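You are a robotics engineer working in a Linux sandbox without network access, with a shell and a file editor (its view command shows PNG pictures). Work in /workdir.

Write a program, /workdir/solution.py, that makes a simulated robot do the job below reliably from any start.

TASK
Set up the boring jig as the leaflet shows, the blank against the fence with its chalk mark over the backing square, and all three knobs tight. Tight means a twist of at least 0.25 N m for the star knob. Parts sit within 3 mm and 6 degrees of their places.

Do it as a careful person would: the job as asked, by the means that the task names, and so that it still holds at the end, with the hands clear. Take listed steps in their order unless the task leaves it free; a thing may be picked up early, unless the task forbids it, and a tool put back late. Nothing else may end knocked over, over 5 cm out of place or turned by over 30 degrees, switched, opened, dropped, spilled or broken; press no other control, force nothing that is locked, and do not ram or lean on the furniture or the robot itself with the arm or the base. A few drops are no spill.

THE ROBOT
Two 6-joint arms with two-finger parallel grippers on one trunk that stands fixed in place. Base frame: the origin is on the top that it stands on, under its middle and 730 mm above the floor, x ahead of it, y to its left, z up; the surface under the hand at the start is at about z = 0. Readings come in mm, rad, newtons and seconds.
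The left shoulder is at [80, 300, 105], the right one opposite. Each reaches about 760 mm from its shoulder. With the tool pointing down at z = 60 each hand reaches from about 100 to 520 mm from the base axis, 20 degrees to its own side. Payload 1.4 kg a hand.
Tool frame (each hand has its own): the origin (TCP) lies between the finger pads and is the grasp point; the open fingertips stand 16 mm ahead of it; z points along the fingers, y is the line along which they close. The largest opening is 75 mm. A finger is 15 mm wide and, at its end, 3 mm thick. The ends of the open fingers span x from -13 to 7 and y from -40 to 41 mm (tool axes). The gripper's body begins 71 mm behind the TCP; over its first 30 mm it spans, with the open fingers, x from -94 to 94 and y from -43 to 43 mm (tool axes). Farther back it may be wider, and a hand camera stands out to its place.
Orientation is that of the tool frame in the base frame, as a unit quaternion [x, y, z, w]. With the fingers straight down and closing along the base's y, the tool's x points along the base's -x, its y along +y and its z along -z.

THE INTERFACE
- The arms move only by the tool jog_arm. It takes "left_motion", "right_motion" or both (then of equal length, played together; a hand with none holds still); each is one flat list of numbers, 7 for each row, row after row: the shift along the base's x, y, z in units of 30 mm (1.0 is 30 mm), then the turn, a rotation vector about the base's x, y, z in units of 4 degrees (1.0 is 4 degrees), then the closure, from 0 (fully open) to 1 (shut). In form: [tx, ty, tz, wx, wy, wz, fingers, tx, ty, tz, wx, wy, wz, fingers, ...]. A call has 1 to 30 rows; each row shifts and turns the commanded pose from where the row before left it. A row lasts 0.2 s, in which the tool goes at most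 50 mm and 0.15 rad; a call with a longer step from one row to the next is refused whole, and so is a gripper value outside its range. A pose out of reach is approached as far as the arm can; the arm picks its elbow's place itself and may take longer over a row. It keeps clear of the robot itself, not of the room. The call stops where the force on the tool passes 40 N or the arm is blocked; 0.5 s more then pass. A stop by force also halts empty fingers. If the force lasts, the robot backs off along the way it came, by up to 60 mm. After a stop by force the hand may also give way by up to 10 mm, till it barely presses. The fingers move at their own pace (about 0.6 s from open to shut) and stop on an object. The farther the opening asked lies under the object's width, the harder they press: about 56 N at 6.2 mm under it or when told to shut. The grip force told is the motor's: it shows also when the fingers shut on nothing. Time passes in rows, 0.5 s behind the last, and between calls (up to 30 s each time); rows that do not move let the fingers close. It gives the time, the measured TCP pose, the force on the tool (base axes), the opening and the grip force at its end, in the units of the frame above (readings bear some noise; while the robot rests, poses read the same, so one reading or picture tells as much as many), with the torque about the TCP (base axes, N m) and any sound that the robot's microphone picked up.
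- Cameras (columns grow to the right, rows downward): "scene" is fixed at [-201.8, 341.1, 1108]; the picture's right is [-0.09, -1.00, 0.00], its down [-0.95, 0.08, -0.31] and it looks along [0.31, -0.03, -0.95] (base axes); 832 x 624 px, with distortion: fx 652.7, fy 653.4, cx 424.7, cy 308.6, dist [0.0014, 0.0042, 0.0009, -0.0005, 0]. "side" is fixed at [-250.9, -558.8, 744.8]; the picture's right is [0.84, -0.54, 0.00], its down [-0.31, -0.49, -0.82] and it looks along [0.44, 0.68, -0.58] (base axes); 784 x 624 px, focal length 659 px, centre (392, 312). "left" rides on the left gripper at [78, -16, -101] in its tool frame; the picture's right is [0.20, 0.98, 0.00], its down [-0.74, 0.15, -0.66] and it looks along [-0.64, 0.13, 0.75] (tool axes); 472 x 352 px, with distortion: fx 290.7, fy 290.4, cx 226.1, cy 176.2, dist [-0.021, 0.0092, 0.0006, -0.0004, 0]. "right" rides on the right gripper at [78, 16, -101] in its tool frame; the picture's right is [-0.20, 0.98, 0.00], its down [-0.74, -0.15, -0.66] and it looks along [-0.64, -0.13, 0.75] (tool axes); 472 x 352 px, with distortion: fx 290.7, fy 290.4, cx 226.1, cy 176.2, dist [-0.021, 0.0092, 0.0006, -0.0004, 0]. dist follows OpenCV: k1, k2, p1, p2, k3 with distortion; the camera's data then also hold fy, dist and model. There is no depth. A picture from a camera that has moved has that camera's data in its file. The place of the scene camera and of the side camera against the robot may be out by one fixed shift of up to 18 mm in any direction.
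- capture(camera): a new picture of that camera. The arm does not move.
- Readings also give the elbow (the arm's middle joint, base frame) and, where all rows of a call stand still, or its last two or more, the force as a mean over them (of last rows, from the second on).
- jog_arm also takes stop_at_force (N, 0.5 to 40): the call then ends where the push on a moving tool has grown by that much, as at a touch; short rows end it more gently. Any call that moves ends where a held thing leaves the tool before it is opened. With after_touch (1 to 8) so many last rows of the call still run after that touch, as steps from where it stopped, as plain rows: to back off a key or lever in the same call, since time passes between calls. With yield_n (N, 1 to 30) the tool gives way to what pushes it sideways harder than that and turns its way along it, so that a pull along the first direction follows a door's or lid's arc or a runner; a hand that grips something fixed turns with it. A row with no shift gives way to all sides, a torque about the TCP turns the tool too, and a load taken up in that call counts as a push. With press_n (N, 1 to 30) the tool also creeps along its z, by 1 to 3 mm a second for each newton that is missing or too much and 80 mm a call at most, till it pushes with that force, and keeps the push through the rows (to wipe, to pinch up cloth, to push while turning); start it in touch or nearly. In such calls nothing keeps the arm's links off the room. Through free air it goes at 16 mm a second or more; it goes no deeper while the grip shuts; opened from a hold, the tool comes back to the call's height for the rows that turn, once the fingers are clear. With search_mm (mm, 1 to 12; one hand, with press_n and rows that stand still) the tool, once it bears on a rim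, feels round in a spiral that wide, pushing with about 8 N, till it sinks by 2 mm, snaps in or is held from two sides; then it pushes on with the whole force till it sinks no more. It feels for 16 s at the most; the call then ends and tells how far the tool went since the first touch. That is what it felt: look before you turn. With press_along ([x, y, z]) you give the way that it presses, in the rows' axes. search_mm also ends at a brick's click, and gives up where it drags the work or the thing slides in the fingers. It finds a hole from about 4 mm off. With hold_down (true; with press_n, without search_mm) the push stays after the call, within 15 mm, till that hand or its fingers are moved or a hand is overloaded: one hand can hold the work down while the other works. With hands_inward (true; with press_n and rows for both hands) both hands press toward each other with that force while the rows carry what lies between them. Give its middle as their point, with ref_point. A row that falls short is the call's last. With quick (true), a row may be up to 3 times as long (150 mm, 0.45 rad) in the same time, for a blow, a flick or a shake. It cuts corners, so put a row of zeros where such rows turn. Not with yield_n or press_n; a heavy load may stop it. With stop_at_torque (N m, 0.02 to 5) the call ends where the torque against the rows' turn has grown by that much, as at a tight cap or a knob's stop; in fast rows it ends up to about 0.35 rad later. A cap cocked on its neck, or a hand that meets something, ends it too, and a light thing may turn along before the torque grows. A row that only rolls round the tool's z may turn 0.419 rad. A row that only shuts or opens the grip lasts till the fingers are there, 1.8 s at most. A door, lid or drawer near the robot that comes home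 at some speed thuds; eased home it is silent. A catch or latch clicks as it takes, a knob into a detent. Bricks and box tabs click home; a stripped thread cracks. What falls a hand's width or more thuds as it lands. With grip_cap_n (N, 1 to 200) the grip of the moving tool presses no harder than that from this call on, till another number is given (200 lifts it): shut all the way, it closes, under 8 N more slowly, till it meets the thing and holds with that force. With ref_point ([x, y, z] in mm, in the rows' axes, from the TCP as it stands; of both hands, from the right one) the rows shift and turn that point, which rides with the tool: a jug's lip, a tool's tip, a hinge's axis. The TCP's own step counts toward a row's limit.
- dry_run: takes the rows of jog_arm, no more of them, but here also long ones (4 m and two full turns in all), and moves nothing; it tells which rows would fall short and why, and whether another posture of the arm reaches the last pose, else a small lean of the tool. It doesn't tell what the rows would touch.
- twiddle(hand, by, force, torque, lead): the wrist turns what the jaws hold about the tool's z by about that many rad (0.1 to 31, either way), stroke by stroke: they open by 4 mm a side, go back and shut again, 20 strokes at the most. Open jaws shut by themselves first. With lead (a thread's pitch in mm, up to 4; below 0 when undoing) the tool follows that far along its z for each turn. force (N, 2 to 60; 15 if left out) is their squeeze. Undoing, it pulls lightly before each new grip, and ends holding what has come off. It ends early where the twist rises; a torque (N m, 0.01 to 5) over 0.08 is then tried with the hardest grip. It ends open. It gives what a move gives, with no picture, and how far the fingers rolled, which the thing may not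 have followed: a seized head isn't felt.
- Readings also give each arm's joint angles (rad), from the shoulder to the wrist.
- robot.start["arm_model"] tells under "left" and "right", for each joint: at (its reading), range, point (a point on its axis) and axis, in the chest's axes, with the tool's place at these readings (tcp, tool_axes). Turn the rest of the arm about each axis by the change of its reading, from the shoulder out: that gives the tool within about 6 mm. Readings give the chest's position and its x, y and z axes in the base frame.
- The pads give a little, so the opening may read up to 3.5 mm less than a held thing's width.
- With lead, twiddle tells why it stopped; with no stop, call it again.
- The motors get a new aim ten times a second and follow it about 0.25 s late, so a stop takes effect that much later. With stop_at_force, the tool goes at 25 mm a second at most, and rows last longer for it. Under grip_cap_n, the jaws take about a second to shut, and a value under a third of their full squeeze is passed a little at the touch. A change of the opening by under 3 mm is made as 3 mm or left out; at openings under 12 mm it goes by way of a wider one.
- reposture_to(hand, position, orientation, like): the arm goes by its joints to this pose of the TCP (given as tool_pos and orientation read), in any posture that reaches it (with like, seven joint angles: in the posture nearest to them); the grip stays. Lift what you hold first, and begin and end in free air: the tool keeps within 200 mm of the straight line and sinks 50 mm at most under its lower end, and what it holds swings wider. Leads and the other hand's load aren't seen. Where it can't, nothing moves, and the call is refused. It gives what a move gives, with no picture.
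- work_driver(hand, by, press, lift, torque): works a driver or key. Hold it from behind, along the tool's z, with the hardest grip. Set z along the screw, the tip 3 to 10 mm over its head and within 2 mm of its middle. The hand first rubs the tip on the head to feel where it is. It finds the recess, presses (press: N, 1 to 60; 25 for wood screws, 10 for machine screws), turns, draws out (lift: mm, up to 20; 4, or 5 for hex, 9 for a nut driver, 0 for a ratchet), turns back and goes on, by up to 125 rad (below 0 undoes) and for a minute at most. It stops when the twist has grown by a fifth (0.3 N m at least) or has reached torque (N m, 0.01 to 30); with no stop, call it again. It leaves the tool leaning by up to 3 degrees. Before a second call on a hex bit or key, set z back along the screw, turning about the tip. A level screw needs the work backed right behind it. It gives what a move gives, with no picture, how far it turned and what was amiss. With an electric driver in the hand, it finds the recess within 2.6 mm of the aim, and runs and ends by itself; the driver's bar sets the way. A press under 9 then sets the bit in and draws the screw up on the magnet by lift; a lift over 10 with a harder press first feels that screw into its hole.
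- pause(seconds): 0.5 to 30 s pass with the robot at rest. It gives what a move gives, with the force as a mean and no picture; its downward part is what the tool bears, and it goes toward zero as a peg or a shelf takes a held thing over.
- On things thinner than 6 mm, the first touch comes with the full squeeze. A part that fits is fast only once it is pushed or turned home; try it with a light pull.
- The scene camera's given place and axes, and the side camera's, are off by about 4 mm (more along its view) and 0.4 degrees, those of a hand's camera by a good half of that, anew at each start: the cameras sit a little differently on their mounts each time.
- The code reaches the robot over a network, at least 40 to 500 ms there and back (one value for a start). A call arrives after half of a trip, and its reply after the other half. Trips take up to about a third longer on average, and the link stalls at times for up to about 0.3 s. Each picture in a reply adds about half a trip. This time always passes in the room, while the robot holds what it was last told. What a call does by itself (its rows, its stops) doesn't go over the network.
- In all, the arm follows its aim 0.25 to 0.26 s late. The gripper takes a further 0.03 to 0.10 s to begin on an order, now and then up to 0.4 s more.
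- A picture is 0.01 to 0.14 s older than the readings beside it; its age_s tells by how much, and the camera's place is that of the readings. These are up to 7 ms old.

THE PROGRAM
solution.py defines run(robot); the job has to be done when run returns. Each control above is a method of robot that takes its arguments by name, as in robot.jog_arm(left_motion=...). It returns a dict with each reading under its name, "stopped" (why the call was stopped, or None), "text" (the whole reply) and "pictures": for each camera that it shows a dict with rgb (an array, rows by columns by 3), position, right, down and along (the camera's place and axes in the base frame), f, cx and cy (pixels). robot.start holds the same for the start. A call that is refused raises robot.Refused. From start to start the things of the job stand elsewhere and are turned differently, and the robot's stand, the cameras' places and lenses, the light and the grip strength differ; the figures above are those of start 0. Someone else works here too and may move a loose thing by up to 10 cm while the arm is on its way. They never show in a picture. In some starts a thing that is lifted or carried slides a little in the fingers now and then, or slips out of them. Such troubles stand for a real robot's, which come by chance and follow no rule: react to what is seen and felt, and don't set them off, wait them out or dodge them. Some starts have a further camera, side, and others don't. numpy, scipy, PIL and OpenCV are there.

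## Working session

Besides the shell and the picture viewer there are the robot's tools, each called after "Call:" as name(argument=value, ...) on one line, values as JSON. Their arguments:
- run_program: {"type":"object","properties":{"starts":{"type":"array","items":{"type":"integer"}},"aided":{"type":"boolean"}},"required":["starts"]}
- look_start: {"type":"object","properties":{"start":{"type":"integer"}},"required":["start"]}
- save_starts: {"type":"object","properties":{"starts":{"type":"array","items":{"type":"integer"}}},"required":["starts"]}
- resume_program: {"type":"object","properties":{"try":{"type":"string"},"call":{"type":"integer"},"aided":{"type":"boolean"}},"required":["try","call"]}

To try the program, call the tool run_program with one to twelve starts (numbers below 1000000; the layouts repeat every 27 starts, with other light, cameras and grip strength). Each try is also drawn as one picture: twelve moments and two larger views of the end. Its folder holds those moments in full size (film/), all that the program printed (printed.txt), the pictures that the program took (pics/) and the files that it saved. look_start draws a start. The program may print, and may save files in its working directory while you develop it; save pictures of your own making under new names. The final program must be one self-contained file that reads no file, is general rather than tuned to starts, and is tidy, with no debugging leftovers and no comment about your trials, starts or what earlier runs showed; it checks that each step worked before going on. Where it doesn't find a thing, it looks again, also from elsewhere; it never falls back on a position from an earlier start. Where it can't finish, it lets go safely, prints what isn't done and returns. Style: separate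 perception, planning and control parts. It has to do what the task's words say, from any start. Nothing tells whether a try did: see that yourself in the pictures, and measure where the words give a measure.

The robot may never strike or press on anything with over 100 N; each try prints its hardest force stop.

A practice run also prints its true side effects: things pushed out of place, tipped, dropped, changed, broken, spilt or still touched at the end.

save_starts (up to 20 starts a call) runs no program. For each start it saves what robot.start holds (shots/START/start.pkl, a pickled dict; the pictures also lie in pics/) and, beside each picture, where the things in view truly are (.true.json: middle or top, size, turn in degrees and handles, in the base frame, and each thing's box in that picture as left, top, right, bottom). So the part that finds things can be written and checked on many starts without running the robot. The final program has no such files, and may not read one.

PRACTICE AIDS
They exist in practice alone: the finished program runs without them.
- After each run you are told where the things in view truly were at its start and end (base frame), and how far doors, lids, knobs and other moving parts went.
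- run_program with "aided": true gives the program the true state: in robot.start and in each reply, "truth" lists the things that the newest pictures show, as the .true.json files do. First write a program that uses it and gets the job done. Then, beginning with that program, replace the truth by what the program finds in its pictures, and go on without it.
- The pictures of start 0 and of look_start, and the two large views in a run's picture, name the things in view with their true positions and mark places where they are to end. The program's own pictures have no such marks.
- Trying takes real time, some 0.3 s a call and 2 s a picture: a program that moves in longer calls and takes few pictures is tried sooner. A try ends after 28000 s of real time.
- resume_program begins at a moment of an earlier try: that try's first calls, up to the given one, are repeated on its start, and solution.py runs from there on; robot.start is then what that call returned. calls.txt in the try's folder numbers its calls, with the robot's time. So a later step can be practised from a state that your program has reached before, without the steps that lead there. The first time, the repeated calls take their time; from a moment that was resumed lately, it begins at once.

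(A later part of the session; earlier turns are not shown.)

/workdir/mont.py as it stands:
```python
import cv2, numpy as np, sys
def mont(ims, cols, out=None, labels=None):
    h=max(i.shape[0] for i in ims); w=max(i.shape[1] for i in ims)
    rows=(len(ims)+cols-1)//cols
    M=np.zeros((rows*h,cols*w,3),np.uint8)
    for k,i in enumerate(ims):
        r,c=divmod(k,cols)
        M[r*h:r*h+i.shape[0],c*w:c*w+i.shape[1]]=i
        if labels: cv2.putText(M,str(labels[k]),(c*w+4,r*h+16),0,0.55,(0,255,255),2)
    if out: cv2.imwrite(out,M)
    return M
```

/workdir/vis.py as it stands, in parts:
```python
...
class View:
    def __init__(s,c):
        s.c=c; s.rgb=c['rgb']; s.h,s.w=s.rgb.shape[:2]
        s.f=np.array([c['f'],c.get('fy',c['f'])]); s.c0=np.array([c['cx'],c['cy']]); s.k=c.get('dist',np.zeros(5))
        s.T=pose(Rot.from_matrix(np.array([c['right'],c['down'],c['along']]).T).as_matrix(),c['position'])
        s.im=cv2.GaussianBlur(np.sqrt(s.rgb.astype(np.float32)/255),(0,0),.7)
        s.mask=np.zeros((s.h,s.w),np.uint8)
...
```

View /workdir/v/a.png

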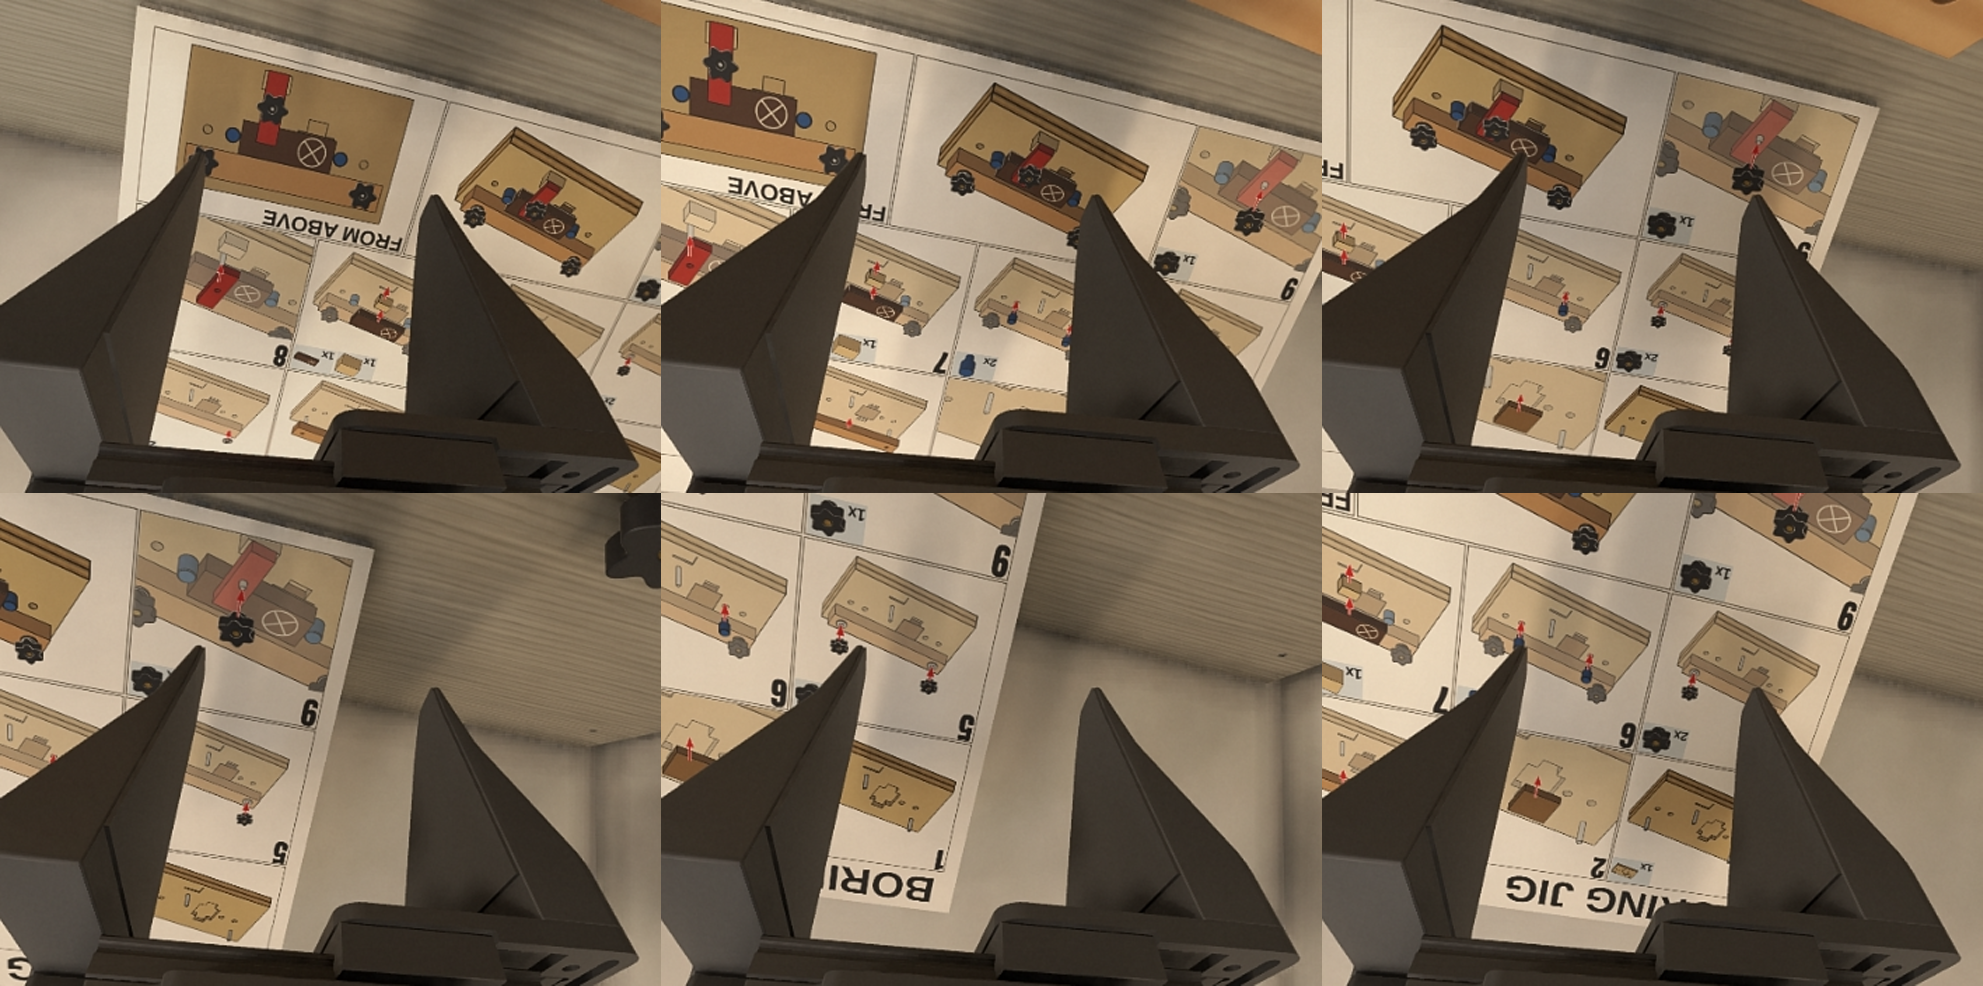

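```bash
cd /workdir && python3 -c "
import pickle,cv2,numpy as np
C=pickle.load(open('runs/006_start12/caps.pkl','rb'))
print(len(C)); print([c.get('tag') for c in C])
from mont import mont
mont([c['rgb'][...,::-1] for c in [C[i] for i in (12,14,17,20,23,26,27,29,32,33,35,38)]],4,'v/a.png')
import json
ims=[cv2.imread('shots/%d/pics/000_scene.png'%s) for s in (3,6,20,26)]
mont(ims,2,'v/b.png')
"
```

```text
40
['grip', 'grip', 'grip', 'grip', 'grip', 'grip', 'grip', 'grip', 'grip', 'grip', 'grip', 'grip', 'blank', 'blank', 'blank', 'heel', 'heel', 'heel', 'bar', 'bar', 'bar', 'park', 'square', 'square', 'square', 'fence', 'fence', 'fence', 'knob', 'knob', 'knob', 'pegknob', 'pegknob', 'pegknob', 'washer', 'washer', 'washer', 'pin', 'pin', 'pin']
```

View /workdir/v/a.png

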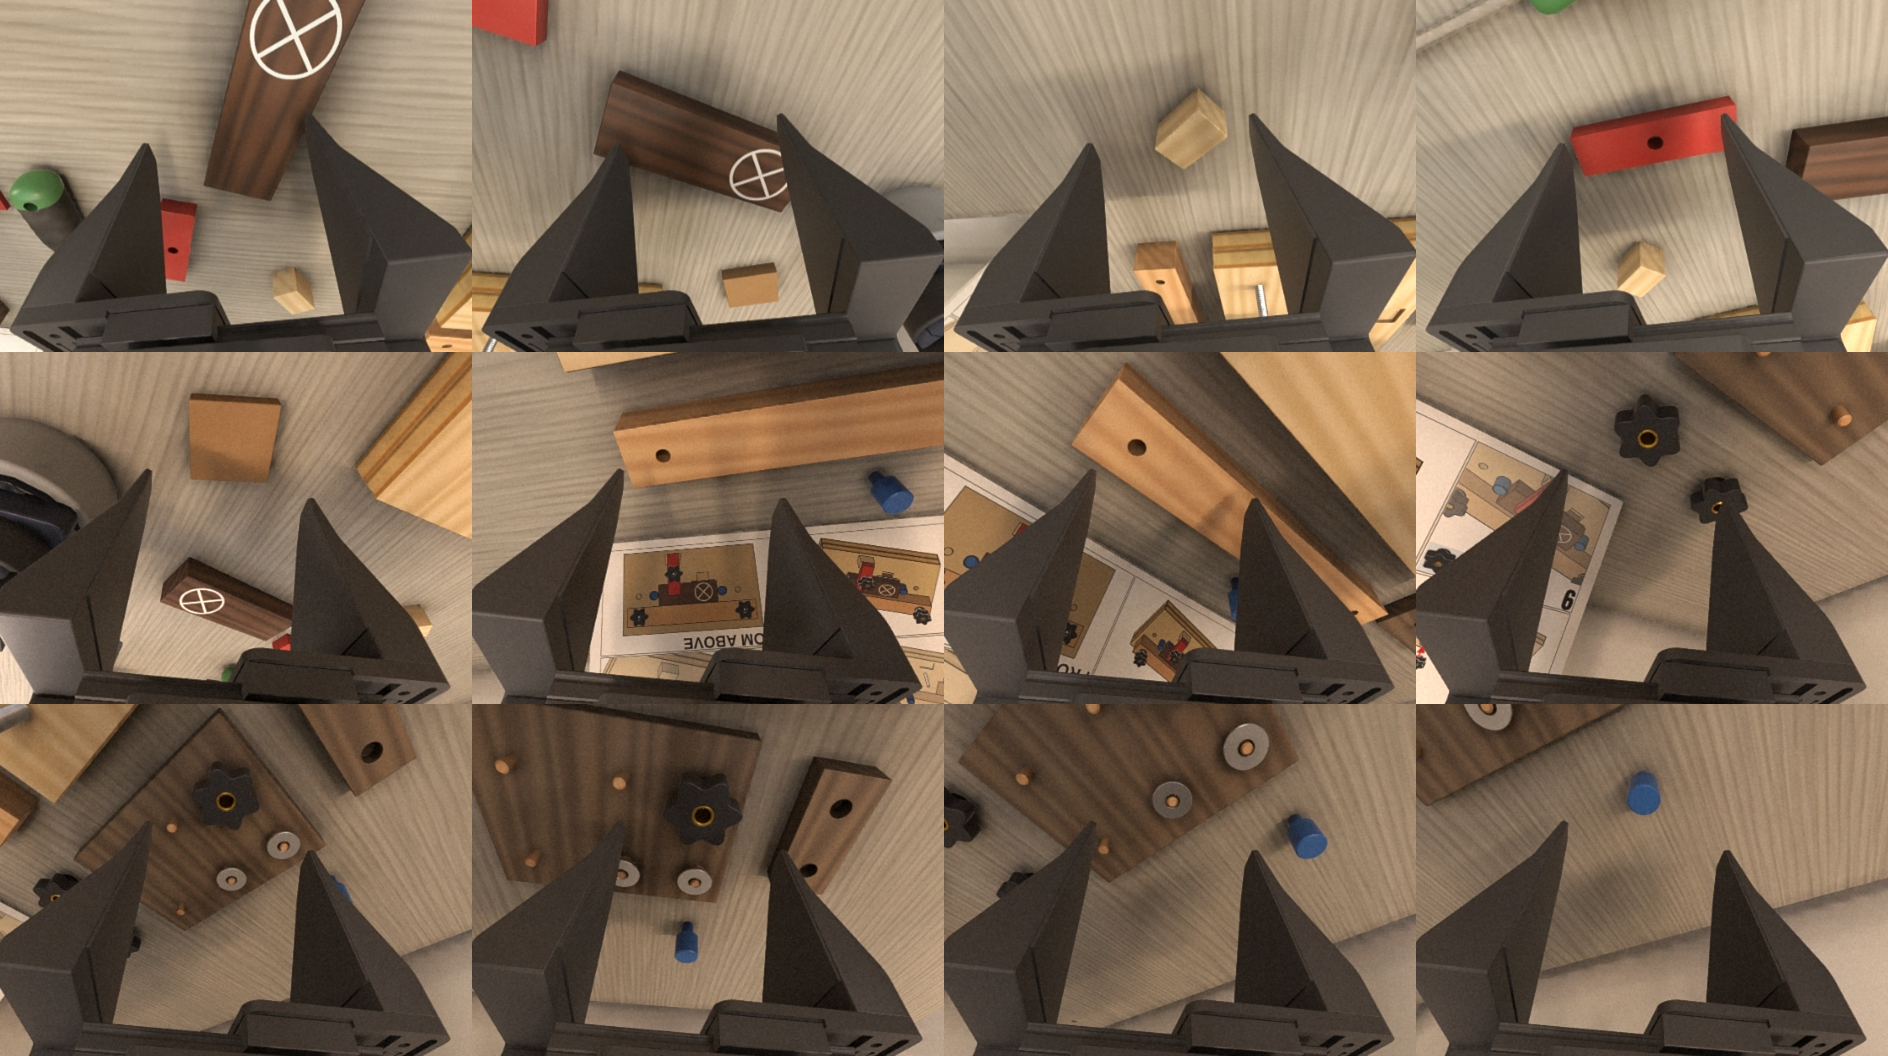

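View /workdir/v/b.png

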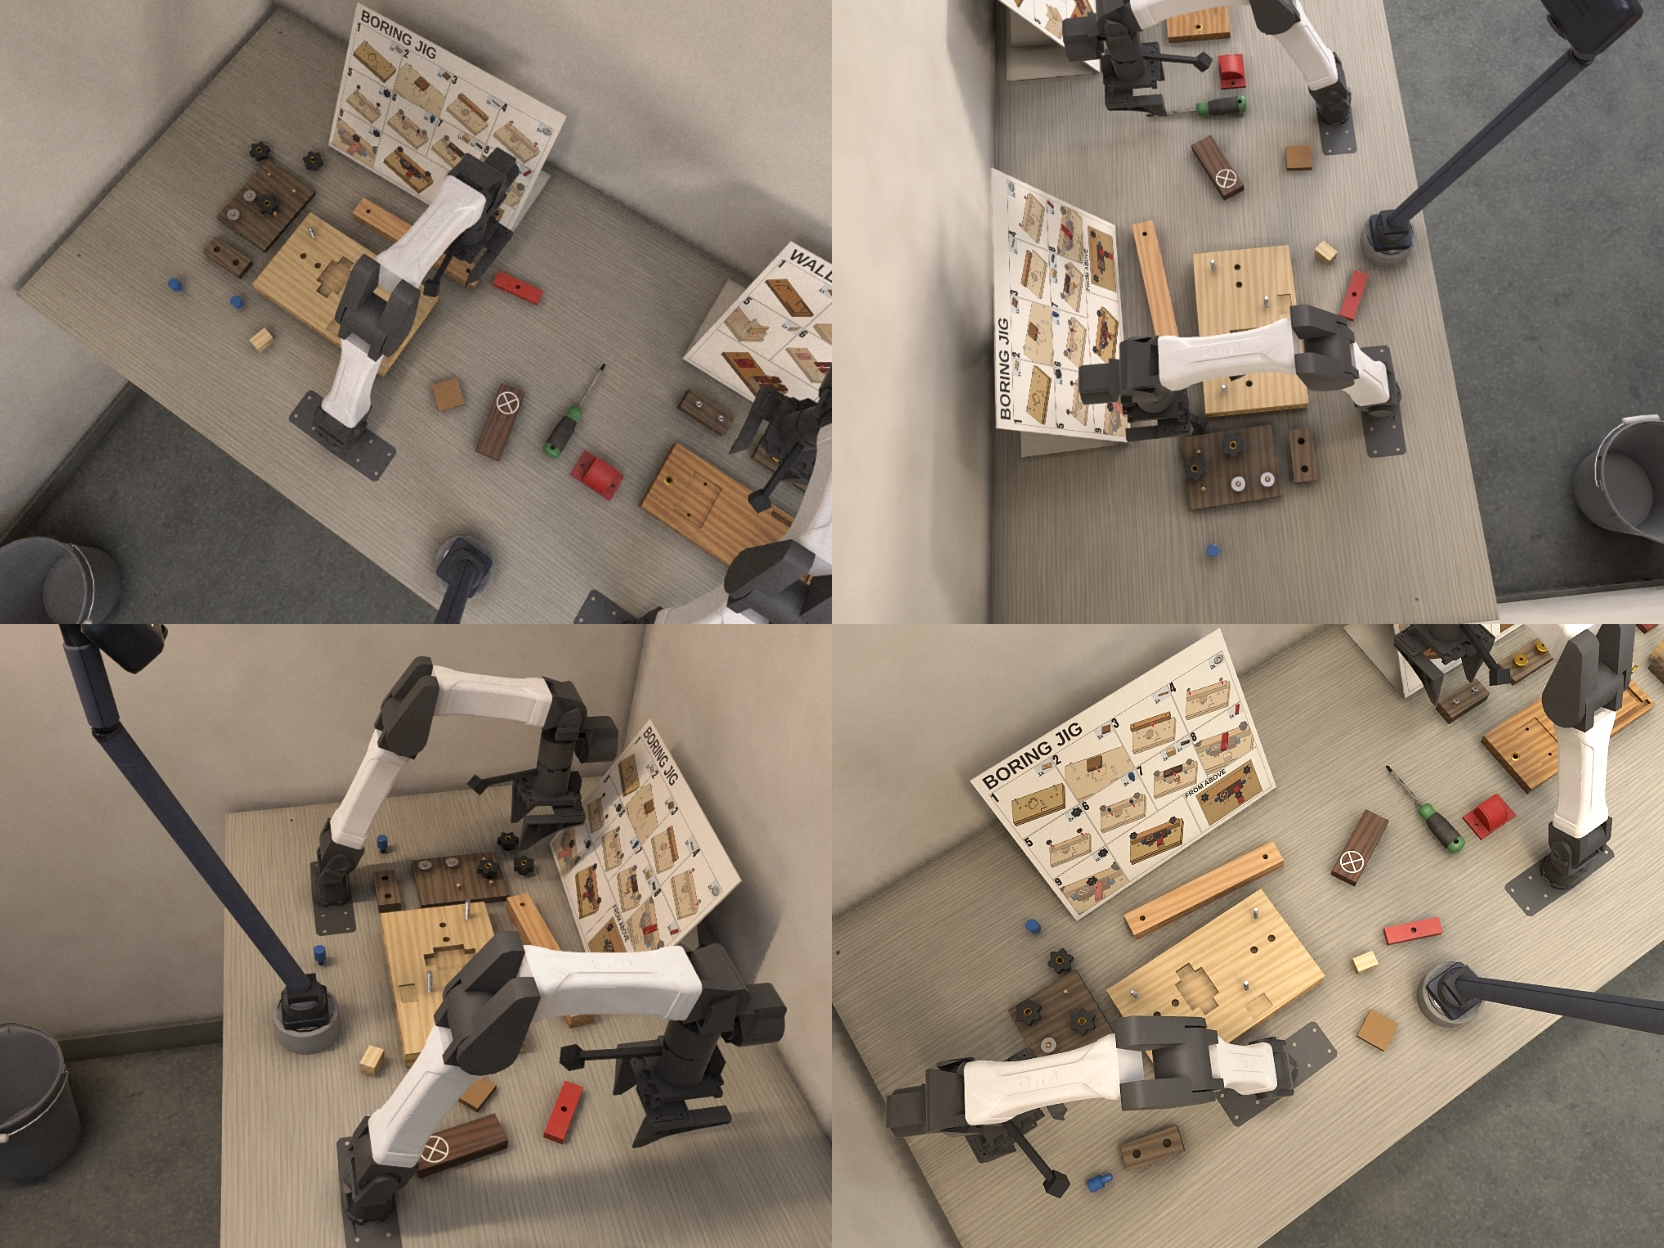

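```bash
cd /workdir && python3 -c "
import pickle,cv2,numpy as np
C=pickle.load(open('runs/006_start12/caps.pkl','rb'))
from mont import mont
def crop(i,u,v,r=50,g=.6):
    im=C[i]['rgb'][max(v-r,0):v+r,max(u-r,0):u+r,::-1]; im=(255*(im/255.)**g).astype(np.uint8)
    return cv2.resize(im,(450,450),interpolation=cv2.INTER_CUBIC)
mont([crop(29,232,80),crop(33,232,108),crop(32,226,92),crop(35,302,50),crop(35,360,132),crop(33,214,236),crop(33,222,176),crop(33,50,110,60)],4,'v/a.png')
import json
for s in range(27):
    d=json.load(open('shots/%d/pics/000_scene.true.json'%s))
    L=[t for t in (d if isinstance(d,list) else d.get('things',d)) if t['name']=='star knob' and t['tilt']>0]
    for t in L: print(s,t)
"
```

```text
2 {'name': 'star knob', 'centre': [472.0, 642.0, 14.0], 'size': [42.0, 38.0, 24.0], 'yaw': -102.0, 'tilt': 11, 'foot_top_z': [-3.0, 30.0], 'box': [201, 208, 226, 230]}
6 {'name': 'star knob', 'centre': [390.0, 311.0, 19.0], 'size': [42.0, 38.0, 24.0], 'yaw': 148.0, 'tilt': 90, 'foot_top_z': [0.0, 38.0], 'box': [358, 413, 376, 431]}
9 {'name': 'star knob', 'centre': [444.0, 158.0, 14.0], 'size': [42.0, 38.0, 24.0], 'yaw': 66.0, 'tilt': 11, 'foot_top_z': [-3.0, 30.0], 'box': [303, 179, 323, 199]}
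10 {'name': 'star knob', 'centre': [361.0, 276.0, 19.0], 'size': [42.0, 38.0, 24.0], 'yaw': 10.0, 'tilt': 90, 'foot_top_z': [-9.0, 47.0], 'box': [153, 350, 176, 376]}
14 {'name': 'star knob', 'centre': [394.0, 215.0, 13.0], 'size': [42.0, 38.0, 24.0], 'yaw': -8.0, 'tilt': 9, 'foot_top_z': [-2.0, 29.0], 'box': [326, 172, 346, 192]}
15 {'name': 'star knob', 'centre': [396.0, 534.0, 14.0], 'size': [42.0, 38.0, 24.0], 'yaw': 177.0, 'tilt': 11, 'foot_top_z': [-2.0, 30.0], 'box': [256, 158, 281, 182]}
16 {'name': 'star knob', 'centre': [412.0, 362.0, 14.0], 'size': [42.0, 38.0, 24.0], 'yaw': 112.0, 'tilt': 12, 'foot_top_z': [-3.0, 31.0], 'box': [205, 231, 229, 251]}
17 {'name': 'star knob', 'centre': [436.0, 228.0, 13.0], 'size': [42.0, 38.0, 24.0], 'yaw': 91.0, 'tilt': 10, 'foot_top_z': [-3.0, 30.0], 'box': [360, 142, 379, 161]}
18 {'name': 'star knob', 'centre': [372.0, 496.0, 15.0], 'size': [42.0, 38.0, 24.0], 'yaw': 113.0, 'tilt': 50, 'foot_top_z': [-14.0, 44.0], 'box': [158, 245, 178, 269]}
21 {'name': 'star knob', 'centre': [438.0, 361.0, 15.0], 'size': [42.0, 38.0, 24.0], 'yaw': 130.0, 'tilt': 50, 'foot_top_z': [-7.0, 37.0], 'box': [215, 187, 242, 210]}
23 {'name': 'star knob', 'centre': [473.0, 489.0, 19.0], 'size': [42.0, 38.0, 24.0], 'yaw': -154.0, 'tilt': 90, 'foot_top_z': [-9.0, 47.0], 'box': [376, 131, 390, 150]}
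24 {'name': 'star knob', 'centre': [437.0, 694.0, 14.0], 'size': [42.0, 38.0, 24.0], 'yaw': 164.0, 'tilt': 11, 'foot_top_z': [-2.0, 29.0], 'box': [213, 128, 234, 147]}
```

View /workdir/v/a.png

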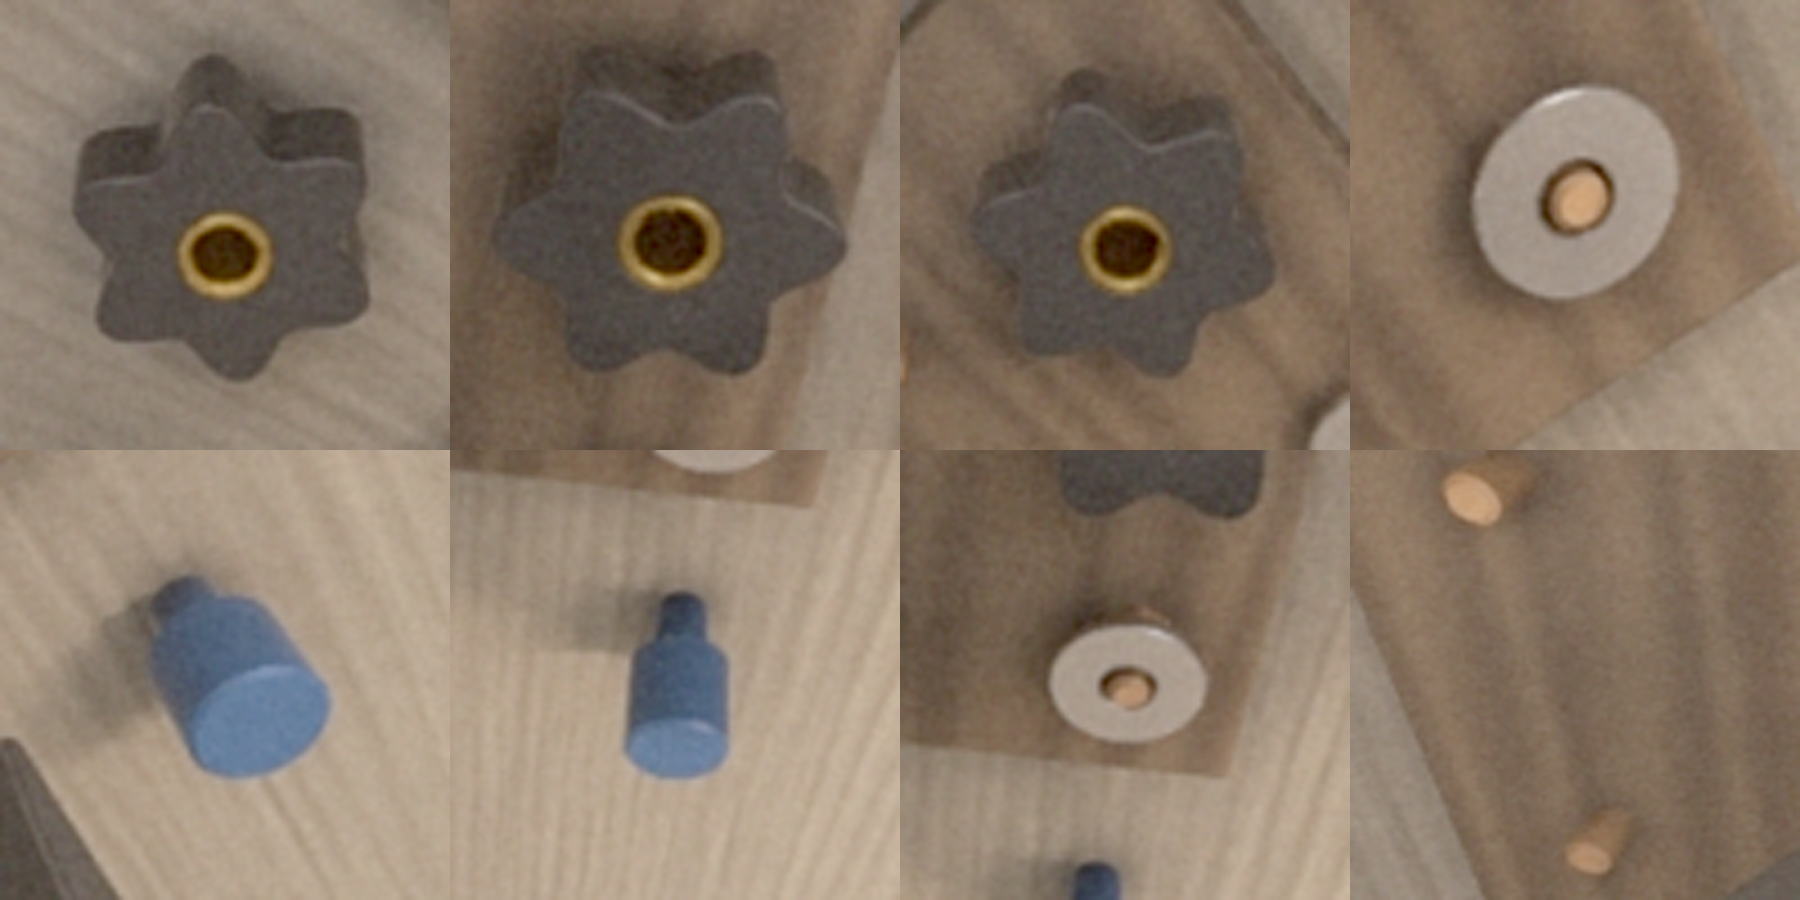

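```bash
mkdir -p /workdir/src && cd /workdir
cat > build.py <<'E'
import glob,sys,re
final='final' in sys.argv
parts=[f for f in sorted(glob.glob('/workdir/src/*.py'))]
text='\n\n'.join(open(f).read().rstrip('\n')+'\n' for f in parts)
dev=text+'\n\n'+open('/workdir/dev_tail.py').read()
open('/workdir/sol.py','w').write(dev)
extra=[a for a in sys.argv[1:] if a.endswith('.py')]
if final: out=''.join(l for l in text.splitlines(True) if not l.rstrip().endswith('#DEV'))
else: out=dev+''.join('\n\n'+open(f).read() for f in extra)
compile(out,'solution.py','exec')
if 'offline' not in sys.argv: open('/workdir/solution.py','w').write(out)
print(len(out.splitlines()),'lines')
E
cat > dev_tail.py <<'E'
np.set_printoptions(linewidth=200, suppress=True, precision=2)
_LOG = []
def log(*a):
    if not _LOG: _LOG.append(open('log.txt', 'w'))
    print(*[round(float(x), 2) if isinstance(x, (float, np.floating)) else x for x in a], file=_LOG[0], flush=True)
def show(T): return np.r_[T[:3, 3], np.degrees(turn_of(T[:3, :3]))]
def overlay(view, things, zoom=1.5, others=()):
    im = cv2.resize(view.rgb[..., ::-1], None, fx=zoom, fy=zoom, interpolation=cv2.INTER_CUBIC)
    for c in cv2.findContours(view.hidden.astype(np.uint8), cv2.RETR_LIST, cv2.CHAIN_APPROX_SIMPLE)[0]:
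        cv2.polylines(im, [(c * zoom).astype(np.int32)], True, (255, 128, 0), 1)
    for shape, T in things:
        uv = visible_edges(view, shape, T, others)[1]
        for p in uv: cv2.circle(im, tuple(np.round(((p + .5) * zoom - .5) * 16).astype(int).tolist()), 12, (0, 255, 0), -1, cv2.LINE_AA, 4)
    return im
E
cat > src/0_head.py <<'E'
"""Sets up the boring jig as its leaflet shows.

Lengths are in mm and poses are 4 x 4 matrices in the robot's base frame. The file has five parts:
geometry, models (of the robot and of the things), perception, planning and control.
"""
import itertools
from dataclasses import dataclass, field

import cv2
import numpy as np
from scipy.optimize import least_squares
from scipy.spatial import ConvexHull
from scipy.spatial.transform import Rotation
E
cat > src/1_geometry.py <<'E'
# ======================================================================================
# Geometry
# ======================================================================================

DEG = np.pi / 180
UP = np.array([0., 0., 1.])


def rot_x(angle):
    c, s = np.cos(angle), np.sin(angle)
    return np.array([[1, 0, 0], [0, c, -s], [0, s, c]])


def rot_y(angle):
    c, s = np.cos(angle), np.sin(angle)
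    return np.array([[c, 0, s], [0, 1, 0], [-s, 0, c]])


def rot_z(angle):
    c, s = np.cos(angle), np.sin(angle)
    return np.array([[c, -s, 0], [s, c, 0], [0, 0, 1]])


def turn(vector):
    """The rotation matrix of a rotation vector."""
    return Rotation.from_rotvec(vector).as_matrix()


def turn_of(R):
    """The rotation vector of a rotation matrix."""
    return Rotation.from_matrix(R).as_rotvec()


def pose(R=None, at=(0, 0, 0)):
    T = np.eye(4)
    if R is not None:
        T[:3, :3] = R
    T[:3, 3] = at
    return T


def inverse(T):
    return pose(T[:3, :3].T, -T[:3, :3].T @ T[:3, 3])


def apply(T, points):
    return np.asarray(points) @ T[:3, :3].T + T[:3, 3]


def shifted(T, shift):
    return pose(T[:3, :3], T[:3, 3] + shift)


def nudged(T, step):
    """T turned about its own origin by step[:3], then shifted by step[3:], both in the outer axes."""
    return pose(turn(step[:3]) @ T[:3, :3], T[:3, 3] + step[3:])


def difference(T, origin):
    """The step that nudges origin into T."""
    return np.r_[turn_of(T[:3, :3] @ origin[:3, :3].T), T[:3, 3] - origin[:3, 3]]


def distance(A, B):
    return np.linalg.norm(A[:3, 3] - B[:3, 3])


def unit(vector):
    return vector / (np.linalg.norm(vector, axis=-1, keepdims=True) + 1e-12)


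def angle_between(a, b):
    return np.arccos(np.clip(unit(a) @ unit(b), -1, 1))


def aligning(a, b):
    """The least rotation that takes direction a to direction b."""
    return turn(unit(np.cross(a, b)) * angle_between(a, b))


def rectangle(length, width, at=(0, 0)):
    return np.array([(-1, -1), (1, -1), (1, 1), (-1, 1)]) * (length / 2, width / 2) + at


def circle(radius, at=(0, 0), sides=24):
    angles = np.arange(sides) * 2 * np.pi / sides
    return np.c_[np.cos(angles), np.sin(angles)] * radius + at


def raised(outline, z):
    return np.c_[outline, np.full(len(outline), z)]


class Solid:
    """A convex body, kept as its corners and the planes of its faces."""

    def __init__(self, corners, planes=None):
        self.corners = np.asarray(corners, float)
        if planes is None:
            planes = np.unique(ConvexHull(self.corners).equations.round(5), axis=0)
        self.planes = planes
        self.low, self.high = self.corners.min(0), self.corners.max(0)

    @classmethod
    def prism(cls, outline, bottom, top):
        return cls(np.vstack([raised(outline, bottom), raised(outline, top)]))

    @classmethod
    def box(cls, xs, ys, zs):
        return cls(list(itertools.product(xs, ys, zs)))

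    def moved(self, T):
        normals = self.planes[:, :3] @ T[:3, :3].T
        return Solid(apply(T, self.corners), np.c_[normals, self.planes[:, 3] - normals @ T[:3, 3]])

    def gap(self, points):
        """A lower bound of each point's distance from the body; negative inside."""
        return (points @ self.planes[:, :3].T + self.planes[:, 3]).max(-1)

    def hides(self, eye, points, skin=0.4):
        """Whether the sight line from the eye to each point passes through the body, less a thin skin."""
        start = self.planes[:, :3] @ eye + self.planes[:, 3] + skin
        rate = (points - eye) @ self.planes[:, :3].T
        crossing = -start / np.where(np.abs(rate) < 1e-9, 1e-9, rate)
        enter = np.where(rate < 0, crossing, 0).max(1)
        leave = np.where(rate >= 0, crossing, 1).min(1)
        return np.maximum(enter, 0) < np.minimum(leave, 1)

    def surface(self, spacing):
        """Points spread over the body's faces."""
        points = []
        for a, b, c in self.corners[ConvexHull(self.corners).simplices]:
            n = int(max(np.linalg.norm([b - a, c - a, c - b], axis=1)) / spacing * 2) + 1
            i, j = np.triu_indices(n + 1)
            points.append(a + np.outer(i, b - a) / n + np.outer(n - j, c - a) / n)
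        points = np.vstack(points)
        keep = np.unique(np.round(points / spacing), axis=0, return_index=True)[1]
        return np.vstack([self.corners, points[keep]])
E
cat > src/2_robot.py <<'E'
# ======================================================================================
# Models: the robot
# ======================================================================================

SIDES = {"left": 1, "right": -1}
JOINT_LOW = np.array([-2.583, -1.535, 0.035, -1.535, 0.035, -2.059])
JOINT_HIGH = np.array([3.019, 2.059, 3.054, 1.535, 3.106, 2.059])
UPPER_ARM, FOREARM, WRIST, FLANGE = 264, np.array([-60, 0, 245]), 74, np.array([44, 0, 166.3])
FULL_OPENING = 75.0
TOOL_DOWN = np.diag([-1., 1., -1.])


def shoulder(sign):
    return np.array([60., 300. * sign, 105.])


def link_frames(q, sign):
    """The frames of an arm's six links and, last, of its tool."""
    steps = (pose(rot_z(-sign * q[0]), shoulder(sign)), pose(rot_y(q[1]), (20, 0, 0)),
             pose(rot_y(q[2]), (0, 0, UPPER_ARM)), pose(rot_y(q[3]), FOREARM),
             pose(rot_x(-sign * (q[4] - np.pi / 2)), (0, 0, WRIST)), pose(rot_z(-sign * q[5])),
             pose(at=FLANGE))
    return list(itertools.accumulate(steps, np.matmul))


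def solve_joints(T, sign):
    """The joint angles that put the tool at T with the elbow up, or None."""
    R = T[:3, :3]
    wrist = T[:3, 3] - R @ FLANGE - shoulder(sign)
    swing = np.arctan2(wrist[1], wrist[0])
    local = rot_z(-swing) @ R
    pitch = np.arctan2(local[0, 2], local[2, 2]) % (2 * np.pi)
    lean = -np.arcsin(np.clip(local[1, 2], -1, 1))
    rest = rot_x(-lean) @ rot_y(-pitch) @ local
    out = np.hypot(wrist[0], wrist[1]) - 20 - WRIST * np.sin(pitch)
    height = wrist[2] - WRIST * np.cos(pitch)
    forearm = np.hypot(FOREARM[0], FOREARM[2])
    cosine = (out ** 2 + height ** 2 - UPPER_ARM ** 2 - forearm ** 2) / (2 * UPPER_ARM * forearm)
    if abs(cosine) >= 1:
        return None
    bend = np.arccos(cosine)
    lift = np.arctan2(out, height) - np.arctan2(forearm * np.sin(bend), UPPER_ARM + forearm * cosine)
    elbow = bend + np.arctan2(-FOREARM[0], FOREARM[2])
    roll = np.arctan2(rest[1, 0], rest[0, 0])
    return np.array([-sign * swing, lift, elbow, pitch - lift - elbow, np.pi / 2 - sign * lean, -sign * roll])


def joint_room(q):
    """How far the joints are from their nearest limit."""
    return -1. if q is None else min((q - JOINT_LOW).min(), (JOINT_HIGH - q).min())


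def finger_section(z, back, thick_front, thick_back):
    return [(7, 0, z), (7, thick_front, z), (back, 0, z), (back, thick_back, z)]


FINGER_SECTIONS = (finger_section(16.4, -5.6, 2.7, 2.2), finger_section(-11.2, -28.5, 7.5, 3.5),
                   finger_section(-50.7, -63, 24, 8), finger_section(-72, -85, 24, 10))
FINGER_PIECES = {
    side: [Solid(np.array(a + b) * (1, side, 1)) for a, b in zip(FINGER_SECTIONS, FINGER_SECTIONS[1:])]
    for side in (1, -1)}
FINGER_POINTS = np.vstack([piece.surface(step) for piece, step in zip(FINGER_PIECES[1], (4, 7, 12))])
PALM = Solid.box((-94, 9), (-62, 62), (-101, -66))
PALM_POINTS = PALM.surface(20)


def finger_solids(opening):
    return [piece.moved(pose(at=(0, side * opening / 2, 0))) for side in (1, -1) for piece in FINGER_PIECES[side]]


def finger_points(opening):
    points = FINGER_POINTS + (0, opening / 2, 0)
    return np.vstack([points, points * (1, -1, 1)])


def balls(a, b, radius):
    count = int(np.linalg.norm(np.subtract(b, a)) / (0.7 * radius)) + 2
    return np.c_[np.linspace(a, b, count), np.full(count, radius)]


def link_balls(sign):
    """Balls (x, y, z, radius) that cover the links and the hand's camera, by the index of their frame."""
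    camera = (80, -16 * sign, -106)
    return {1: balls((0, 0, 60), (0, 0, UPPER_ARM), 42),
            2: np.vstack([balls((0, 0, 0), (-60, 0, 50), 55), balls((-60, 0, 70), FOREARM, 42)]),
            3: balls((0, 0, 40), (-55, 0, 70), 48),
            6: np.vstack([balls((-44, 0, -166), (-44, 0, -115), 40), balls(camera, camera, 21),
                          balls(camera, (-20, 0, -135), 13)])}


LINK_BALLS = {sign: link_balls(sign) for sign in SIDES.values()}


def arm_balls(frames, sign):
    """The balls of an arm whose links lie at the given frames."""
    return np.vstack([np.c_[apply(frames[i], b[:, :3]), b[:, 3]] for i, b in LINK_BALLS[sign].items()])


MAST = [Solid.prism(circle(55, sides=12), 0, 75), Solid.prism(circle(42, sides=12), 75, 130),
        Solid(np.vstack([raised(circle(30, sides=8), 130), raised(circle(30, (-290, 0), 8), 830)]))]
ARM_FEET = {sign: [Solid.prism(circle(48, shoulder(sign)[:2], 12), 0, 150),
                   Solid.prism(rectangle(76, 204, shoulder(sign)[:2]), 0, 20)] for sign in SIDES.values()}
STAND = MAST + ARM_FEET[1] + ARM_FEET[-1]
E
cat > src/3_things.py <<'E'
# ======================================================================================
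# Models: the jig and its parts
# ======================================================================================

def line_edges(a, b, spacing=1.5):
    """Samples (point, direction) along a straight edge."""
    a, b = np.asarray(a, float), np.asarray(b, float)
    count = max(1, round(np.linalg.norm(b - a) / spacing))
    along = (np.arange(count)[:, None] + 0.5) / count
    return np.hstack([a + along * (b - a), np.tile(unit(b - a), (count, 1))])


def loop_edges(outline, z):
    points = raised(outline, z)
    return np.vstack([line_edges(a, b) for a, b in zip(points, np.roll(points, -1, 0))])


class Shape:
    """A rigid shape: prisms along z, with marks on them whose edges show in a picture."""

    def __init__(self, prisms, marks=(), solids=None):
        self.prisms = prisms
        self.solids = solids or [Solid.prism(*prism) for prism in prisms]
        self.corners = np.vstack([solid.corners for solid in self.solids])
        self.radius = np.linalg.norm(self.corners, axis=1).max()
        rims = [loop_edges(outline, z) for outline, *heights in prisms for z in heights]
        self.fixed_edges = np.vstack(rims + list(marks))

    def edges(self, eye):
        """Edge samples for an eye given in the shape's frame, with the upright edges of its contour."""
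        found = [self.fixed_edges]
        for outline, bottom, top in self.prisms:
            sides, sight = np.roll(outline, -1, 0) - outline, eye[:2] - outline
            facing = sides[:, 1] * sight[:, 0] > sides[:, 0] * sight[:, 1]
            shown = np.ones(4, bool) if len(outline) == 4 else facing != np.roll(facing, 1)
            found += [line_edges((*p, bottom), (*p, top)) for p in outline[shown]]
        return np.vstack(found)


def block(length, width, height, marks=()):
    return Shape([(rectangle(length, width), -height / 2, height / 2)], marks)


def bore(radius, height, at=(0, 0)):
    return [loop_edges(circle(radius, at), z) for z in (-height / 2, height / 2)]


def star_knob():
    angles = np.arange(60) * 6 * DEG
    lobes = np.abs(np.cos(3 * angles)) ** 2.6
    outline = np.c_[np.cos(angles), np.sin(angles)] * (15.6 + 5.4 * lobes)[:, None]
    arms = [outline[(np.r_[-3:4, 27:34] + 10 * k) % 60] for k in range(3)]
    hub = (circle(10), -12, 0)
    solids = [Solid.prism(part, 0, 12) for part in arms + [circle(15.6)]] + [Solid.prism(*hub)]
    return Shape([(outline, 0, 12), hub], bore(4.2, 24) + bore(6, 24), solids)


BASE_HEIGHT = 36
POCKET, HEEL_POCKET, CLAMP_STUD = (-30, 10), (35, -69), (35, -35)
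FENCE_STUDS = ((-115, 53.4), (115, 53.4))
INNER_HOLES, OUTER_HOLES = ((-70.7, 10), (80.7, 10)), ((-105, 10), (115, 10))
STUD_TOPS = {FENCE_STUDS[0]: 45, FENCE_STUDS[1]: 45, CLAMP_STUD: 43}
MARK_OFFSET = -35


def jig_base():
    """The base; its frame lies on its top, with the fence's side toward +y."""
    a, b, c = 25.6, 13, 43
    half = np.array([(-a, -a), (-b, -a), (-b, -c), (b, -c), (b, -a), (a, -a)])
    recesses = [np.vstack([half, -half]) + POCKET, rectangle(37.3, 25.4, HEEL_POCKET)]
    recesses += [circle(5.8, hole) for hole in INNER_HOLES + OUTER_HOLES]
    studs = [(circle(4, stud, 16), 0, top) for stud, top in STUD_TOPS.items()]
    return Shape([(rectangle(300, 180), -BASE_HEIGHT, 0)] + studs, [loop_edges(r, 0) for r in recesses])


@dataclass(eq=False)
class Kind:
    """A kind of thing.

    colour: log red/green, log blue/green and log brightness, each less that of the bench top.
    folds: how many turns about z leave it looking the same (0 for a round thing).
    rests: its usual resting poses on a flat top, as (rotation, height of its origin).
    """
    name: str
    shape: Shape
    colour: tuple
    folds: int
    rests: list = field(default_factory=list)

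    def __post_init__(self):
        self.rests = [(R, -(self.shape.corners @ R[2]).min()) for R in [np.eye(3)] + self.rests]


BASE = Kind("base", jig_base(), (.09, -.18, .21), 1)
SQUARE = Kind("backing square", block(50, 50, 12), (.19, -.26, -.13), 4)
FENCE = Kind("fence", block(280, 40, 30, bore(4.6, 30, (-115, 0)) + bore(4.6, 30, (115, 0))), (.19, -.25, .09), 2)
WASHER = Kind("washer", Shape([(circle(12), -1.5, 1.5)], bore(4.3, 3)), (0, .03, -.1), 0)
KNOB = Kind("star knob", star_knob(), (.02, .01, -1.09), 6, [rot_x(50 * DEG), rot_x(90 * DEG), rot_x(180 * DEG)])
PIN = Kind("stop pin", Shape([(circle(10), -4, 18), (circle(5), -18, -4)]), (-.4, .49, -.4), 0,
           [rot_x(90 * DEG), rot_x(180 * DEG)])
HEEL = Kind("heel block", block(36, 24, 26), (.06, -.14, .31), 2)
BLANK = Kind("blank", block(130, 46, 22, [loop_edges(circle(r, (MARK_OFFSET, 0), 36), 11) for r in (18, 20)]),
             (.2, -.1, -.52), 1)
BAR = Kind("clamp bar", block(94, 28, 14, bore(4.6, 14)), (.86, -.03, -.71), 2)
BOARD = Kind("knob board", block(160, 124, 15), (.12, -.1, -.64), 2)
HOLDER = Kind("pin holder", block(90, 40, 20), (.13, -.11, -.47), 2)
LEAFLET = Kind("leaflet", block(420, 297, 2), (-.02, .03, .5), 1, [rot_x(63 * DEG)])
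E
cat > src/4_vision.py <<'E'
# ======================================================================================
# Perception: pictures and shape fitting
# ======================================================================================

def camera_pose(picture):
    """The camera's pose as the robot reports it."""
    axes = np.array([picture["right"], picture["down"], picture["along"]]).T
    return pose(Rotation.from_matrix(axes).as_matrix(), picture["position"])


class View:
    """A picture with its camera's pose and a mask of what the robot hides in it."""

    def __init__(self, picture, T):
        self.rgb = picture["rgb"]
        self.focal = np.array([picture["f"], picture.get("fy", picture["f"])])
        self.centre = np.array([picture["cx"], picture["cy"]])
        self.lens = picture.get("dist", np.zeros(5))
        self.T = T
        self.tone = cv2.GaussianBlur(np.sqrt(self.rgb.astype(np.float32) / 255), (0, 0), 0.7)
        self.hidden = np.zeros(self.rgb.shape[:2], np.uint8)

    @property
    def eye(self):
        return self.T[:3, 3]

    def depth(self, points):
        return (points - self.eye) @ self.T[:3, 2]

    def scale(self, point):
        """Pixels per mm at a point."""
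        return self.focal[0] / max(self.depth(point), 20)

    def pixels(self, points):
        local = (points - self.eye) @ self.T[:3, :3]
        x, y = np.moveaxis(local[..., :2] / np.maximum(local[..., 2:], 1), -1, 0)
        x, y = np.clip(x, -4, 4), np.clip(y, -4, 4)
        k1, k2, p1, p2 = self.lens[:4]
        r2 = np.minimum(x * x + y * y, 2)
        radial = 1 + k1 * r2 + k2 * r2 * r2
        bent = np.stack([x * radial + 2 * p1 * x * y + p2 * (r2 + 2 * x * x),
                         y * radial + p1 * (r2 + 2 * y * y) + 2 * p2 * x * y], -1)
        return bent * self.focal + self.centre

    def point_at(self, uv, z):
        """The point at height z that shows at pixel uv."""
        aim = np.array(uv, float)
        for _ in range(3):
            ray = self.T[:3, :3] @ np.r_[(aim - self.centre) / self.focal, 1]
            aim += uv - self.pixels(self.eye + 100 * ray)
        return self.eye + ray * (z - self.eye[2]) / min(ray[2], -1e-3)

    def shows(self, uv):
        """Whether the pixels lie in the picture and are not hidden by the robot."""
        rows, columns = self.hidden.shape
        u, v = np.round(uv[..., 0]).astype(int), np.round(uv[..., 1]).astype(int)
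        inside = (u >= 2) & (v >= 2) & (u < columns - 2) & (v < rows - 2)
        return inside & (self.hidden[np.clip(v, 0, rows - 1), np.clip(u, 0, columns - 1)] == 0)

    def paint(self, image, points, grow=0, origin=(0, 0)):
        """Marks the outline of a convex set of points in an image, grown by some pixels."""
        points = points[self.depth(points) > 5]
        if len(points) > 2:
            hull = cv2.convexHull(np.round((self.pixels(points) - origin) * 8).astype(np.int32))
            cv2.fillConvexPoly(image, hull, 1, shift=3)
            if grow >= 1:
                cv2.polylines(image, [hull], True, 1, 2 * round(grow), shift=3)

    def hide_solids(self, solids, margin):
        for solid in solids:
            self.paint(self.hidden, solid.corners, margin * self.scale(solid.corners.mean(0)))

    def hide_balls(self, spheres, margin):
        for *centre, radius in spheres:
            centre = np.array(centre)
            if self.depth(centre) > radius + 20:
                u, v = self.pixels(centre)
                cv2.circle(self.hidden, (round(u), round(v)), round((radius + margin) * self.scale(centre)), 1, -1)


def sample(image, uv):
    uv = uv.astype(np.float32)
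    return cv2.remap(image, uv[..., 0], uv[..., 1], cv2.INTER_LINEAR, borderMode=cv2.BORDER_REPLICATE)


def visible_edges(view, shape, T, others=(), spacing=3.0):
    """The shape's edge samples that the view shows: points in the shape, pixels and pixel normals."""
    eye = apply(inverse(T), view.eye)
    edges = shape.edges(eye)
    edges = edges[::max(1, round(spacing / (1.5 * view.scale(T[:3, 3]))))]
    points = apply(T, edges[:, :3])
    uv = view.pixels(points)
    keep = view.shows(uv) & (view.depth(points) > 20)
    edges, points, uv = edges[keep], points[keep], uv[keep]
    keep = np.ones(len(edges), bool)
    for solid in shape.solids:
        keep &= ~solid.hides(eye, edges[:, :3])
    for solid in others:
        keep &= ~solid.hides(view.eye, points)
    edges, points, uv = edges[keep], points[keep], uv[keep]
    along = unit(view.pixels(points + 0.2 * edges[:, 3:] @ T[:3, :3].T) - uv)
    return edges[:, :3], uv, np.c_[along[:, 1], -along[:, 0]]


def nearest_edges(view, uv, normals, reach):
    """For each sample: how far along its normal the picture's likeliest edge lies, and its contrast."""
    offsets = np.arange(-reach - 1, reach + 1.01, 0.5)
    line = uv[:, None] + offsets[:, None] * normals[:, None]
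    across = np.c_[-normals[:, 1], normals[:, 0]][:, None]
    profile = sum(sample(view.tone, line + side * across) for side in (-1.2, 0, 1.2)) / 3
    slope = np.linalg.norm(profile[:, 2:] - profile[:, :-2], axis=2)
    inner, offsets = slope[:, 1:-1], offsets[2:-2]
    peaks = (inner >= slope[:, 2:]) & (inner > slope[:, :-2]) & view.shows(line[:, 2:-2])
    merit = peaks * inner * np.exp(-0.5 * (offsets / (0.7 * reach)) ** 2)
    best, rows = merit.argmax(1), np.arange(len(uv))
    before, peak, after = (slope[rows, best + k] for k in range(3))
    fine = 0.25 * (before - after) / np.minimum(before - 2 * peak + after, -1e-6)
    return offsets[best] + np.clip(fine, -0.5, 0.5), np.where(merit.max(1) > 0, peak, 0)


@dataclass
class Fit:
    """A fitted pose, the share of its edges that the pictures bear out, and the pictures' information on it."""
    T: np.ndarray
    support: float = 0.
    count: int = 0
    information: np.ndarray = field(default_factory=lambda: np.zeros((6, 6)))


def belief(turns, shifts, axes=np.eye(3)):
    """The information matrix of a pose known to so many degrees and mm about and along the given axes."""
    frame = np.kron(np.eye(2), axes)
    return frame @ np.diag(np.r_[np.multiply(turns, DEG), shifts] ** -2.) @ frame.T


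def fit_shape(views, shape, T, prior, others=(), reaches=(6, 4, 3, 2, 2), expected=None):
    """Moves the shape from T until its edges lie on those of the pictures; the prior holds it near expected."""
    expected = T if expected is None else expected
    for reach in reaches:
        matches = []
        for view in views:
            points, uv, normals = visible_edges(view, shape, T, others)
            if len(points):
                offsets, contrast = nearest_edges(view, uv, normals, reach)
                trust = contrast ** 2 / (contrast ** 2 + 0.02 ** 2)
                matches.append((view, points, uv + offsets[:, None] * normals, normals, trust))
        if not matches:
            return Fit(T)
        for _ in range(3):
            slopes, misses, weights = [], [], []
            for view, points, targets, normals, trust in matches:
                world = apply(T, points)
                local = (world - view.eye) @ view.T[:3, :3]
                gain = normals * view.focal / local[:, 2:]
                pull = np.c_[gain, -(gain * local[:, :2]).sum(1) / local[:, 2]] @ view.T[:3, :3].T
                miss = ((targets - view.pixels(world)) * normals).sum(1)
                slopes.append(np.hstack([np.cross(world - T[:3, 3], pull), pull]))
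                misses.append(miss)
                weights.append(trust / (1 + (miss / (0.35 * reach)) ** 2) ** 2)
            slopes, misses, weights = np.vstack(slopes), np.concatenate(misses), np.concatenate(weights)
            information = slopes.T @ (slopes * weights[:, None])
            pull = slopes.T @ (weights * misses) - prior @ difference(T, expected)
            T = nudged(T, np.linalg.solve(information + prior, pull))
    return Fit(T, weights.mean(), len(weights), information)
E
python3 build.py offline
cat > t_rob.py <<'E'
from sol import *
import pickle
from mont import mont
ims=[]
for s,cam in ((20,'scene'),(6,'scene'),(0,'side'),(26,'scene')):
    d=pickle.load(open('shots/%d/start.pkl'%s,'rb')); p=d['pictures'][cam]; v=View(p,camera_pose(p))
    for side,sg in SIDES.items():
        F=link_frames(np.delete(d[side+'_joint angles'],2),sg)
        v.hide_balls(arm_balls(F,sg),0); v.hide_solids([x.moved(F[6]) for x in finger_solids(75)+[PALM]],0)
    v.hide_solids(STAND,0)
    ims.append(overlay(v,[],1)[:624,:784])
mont(ims,2,'v/a.png')
E
python3 t_rob.py
```

```text
549 lines
```

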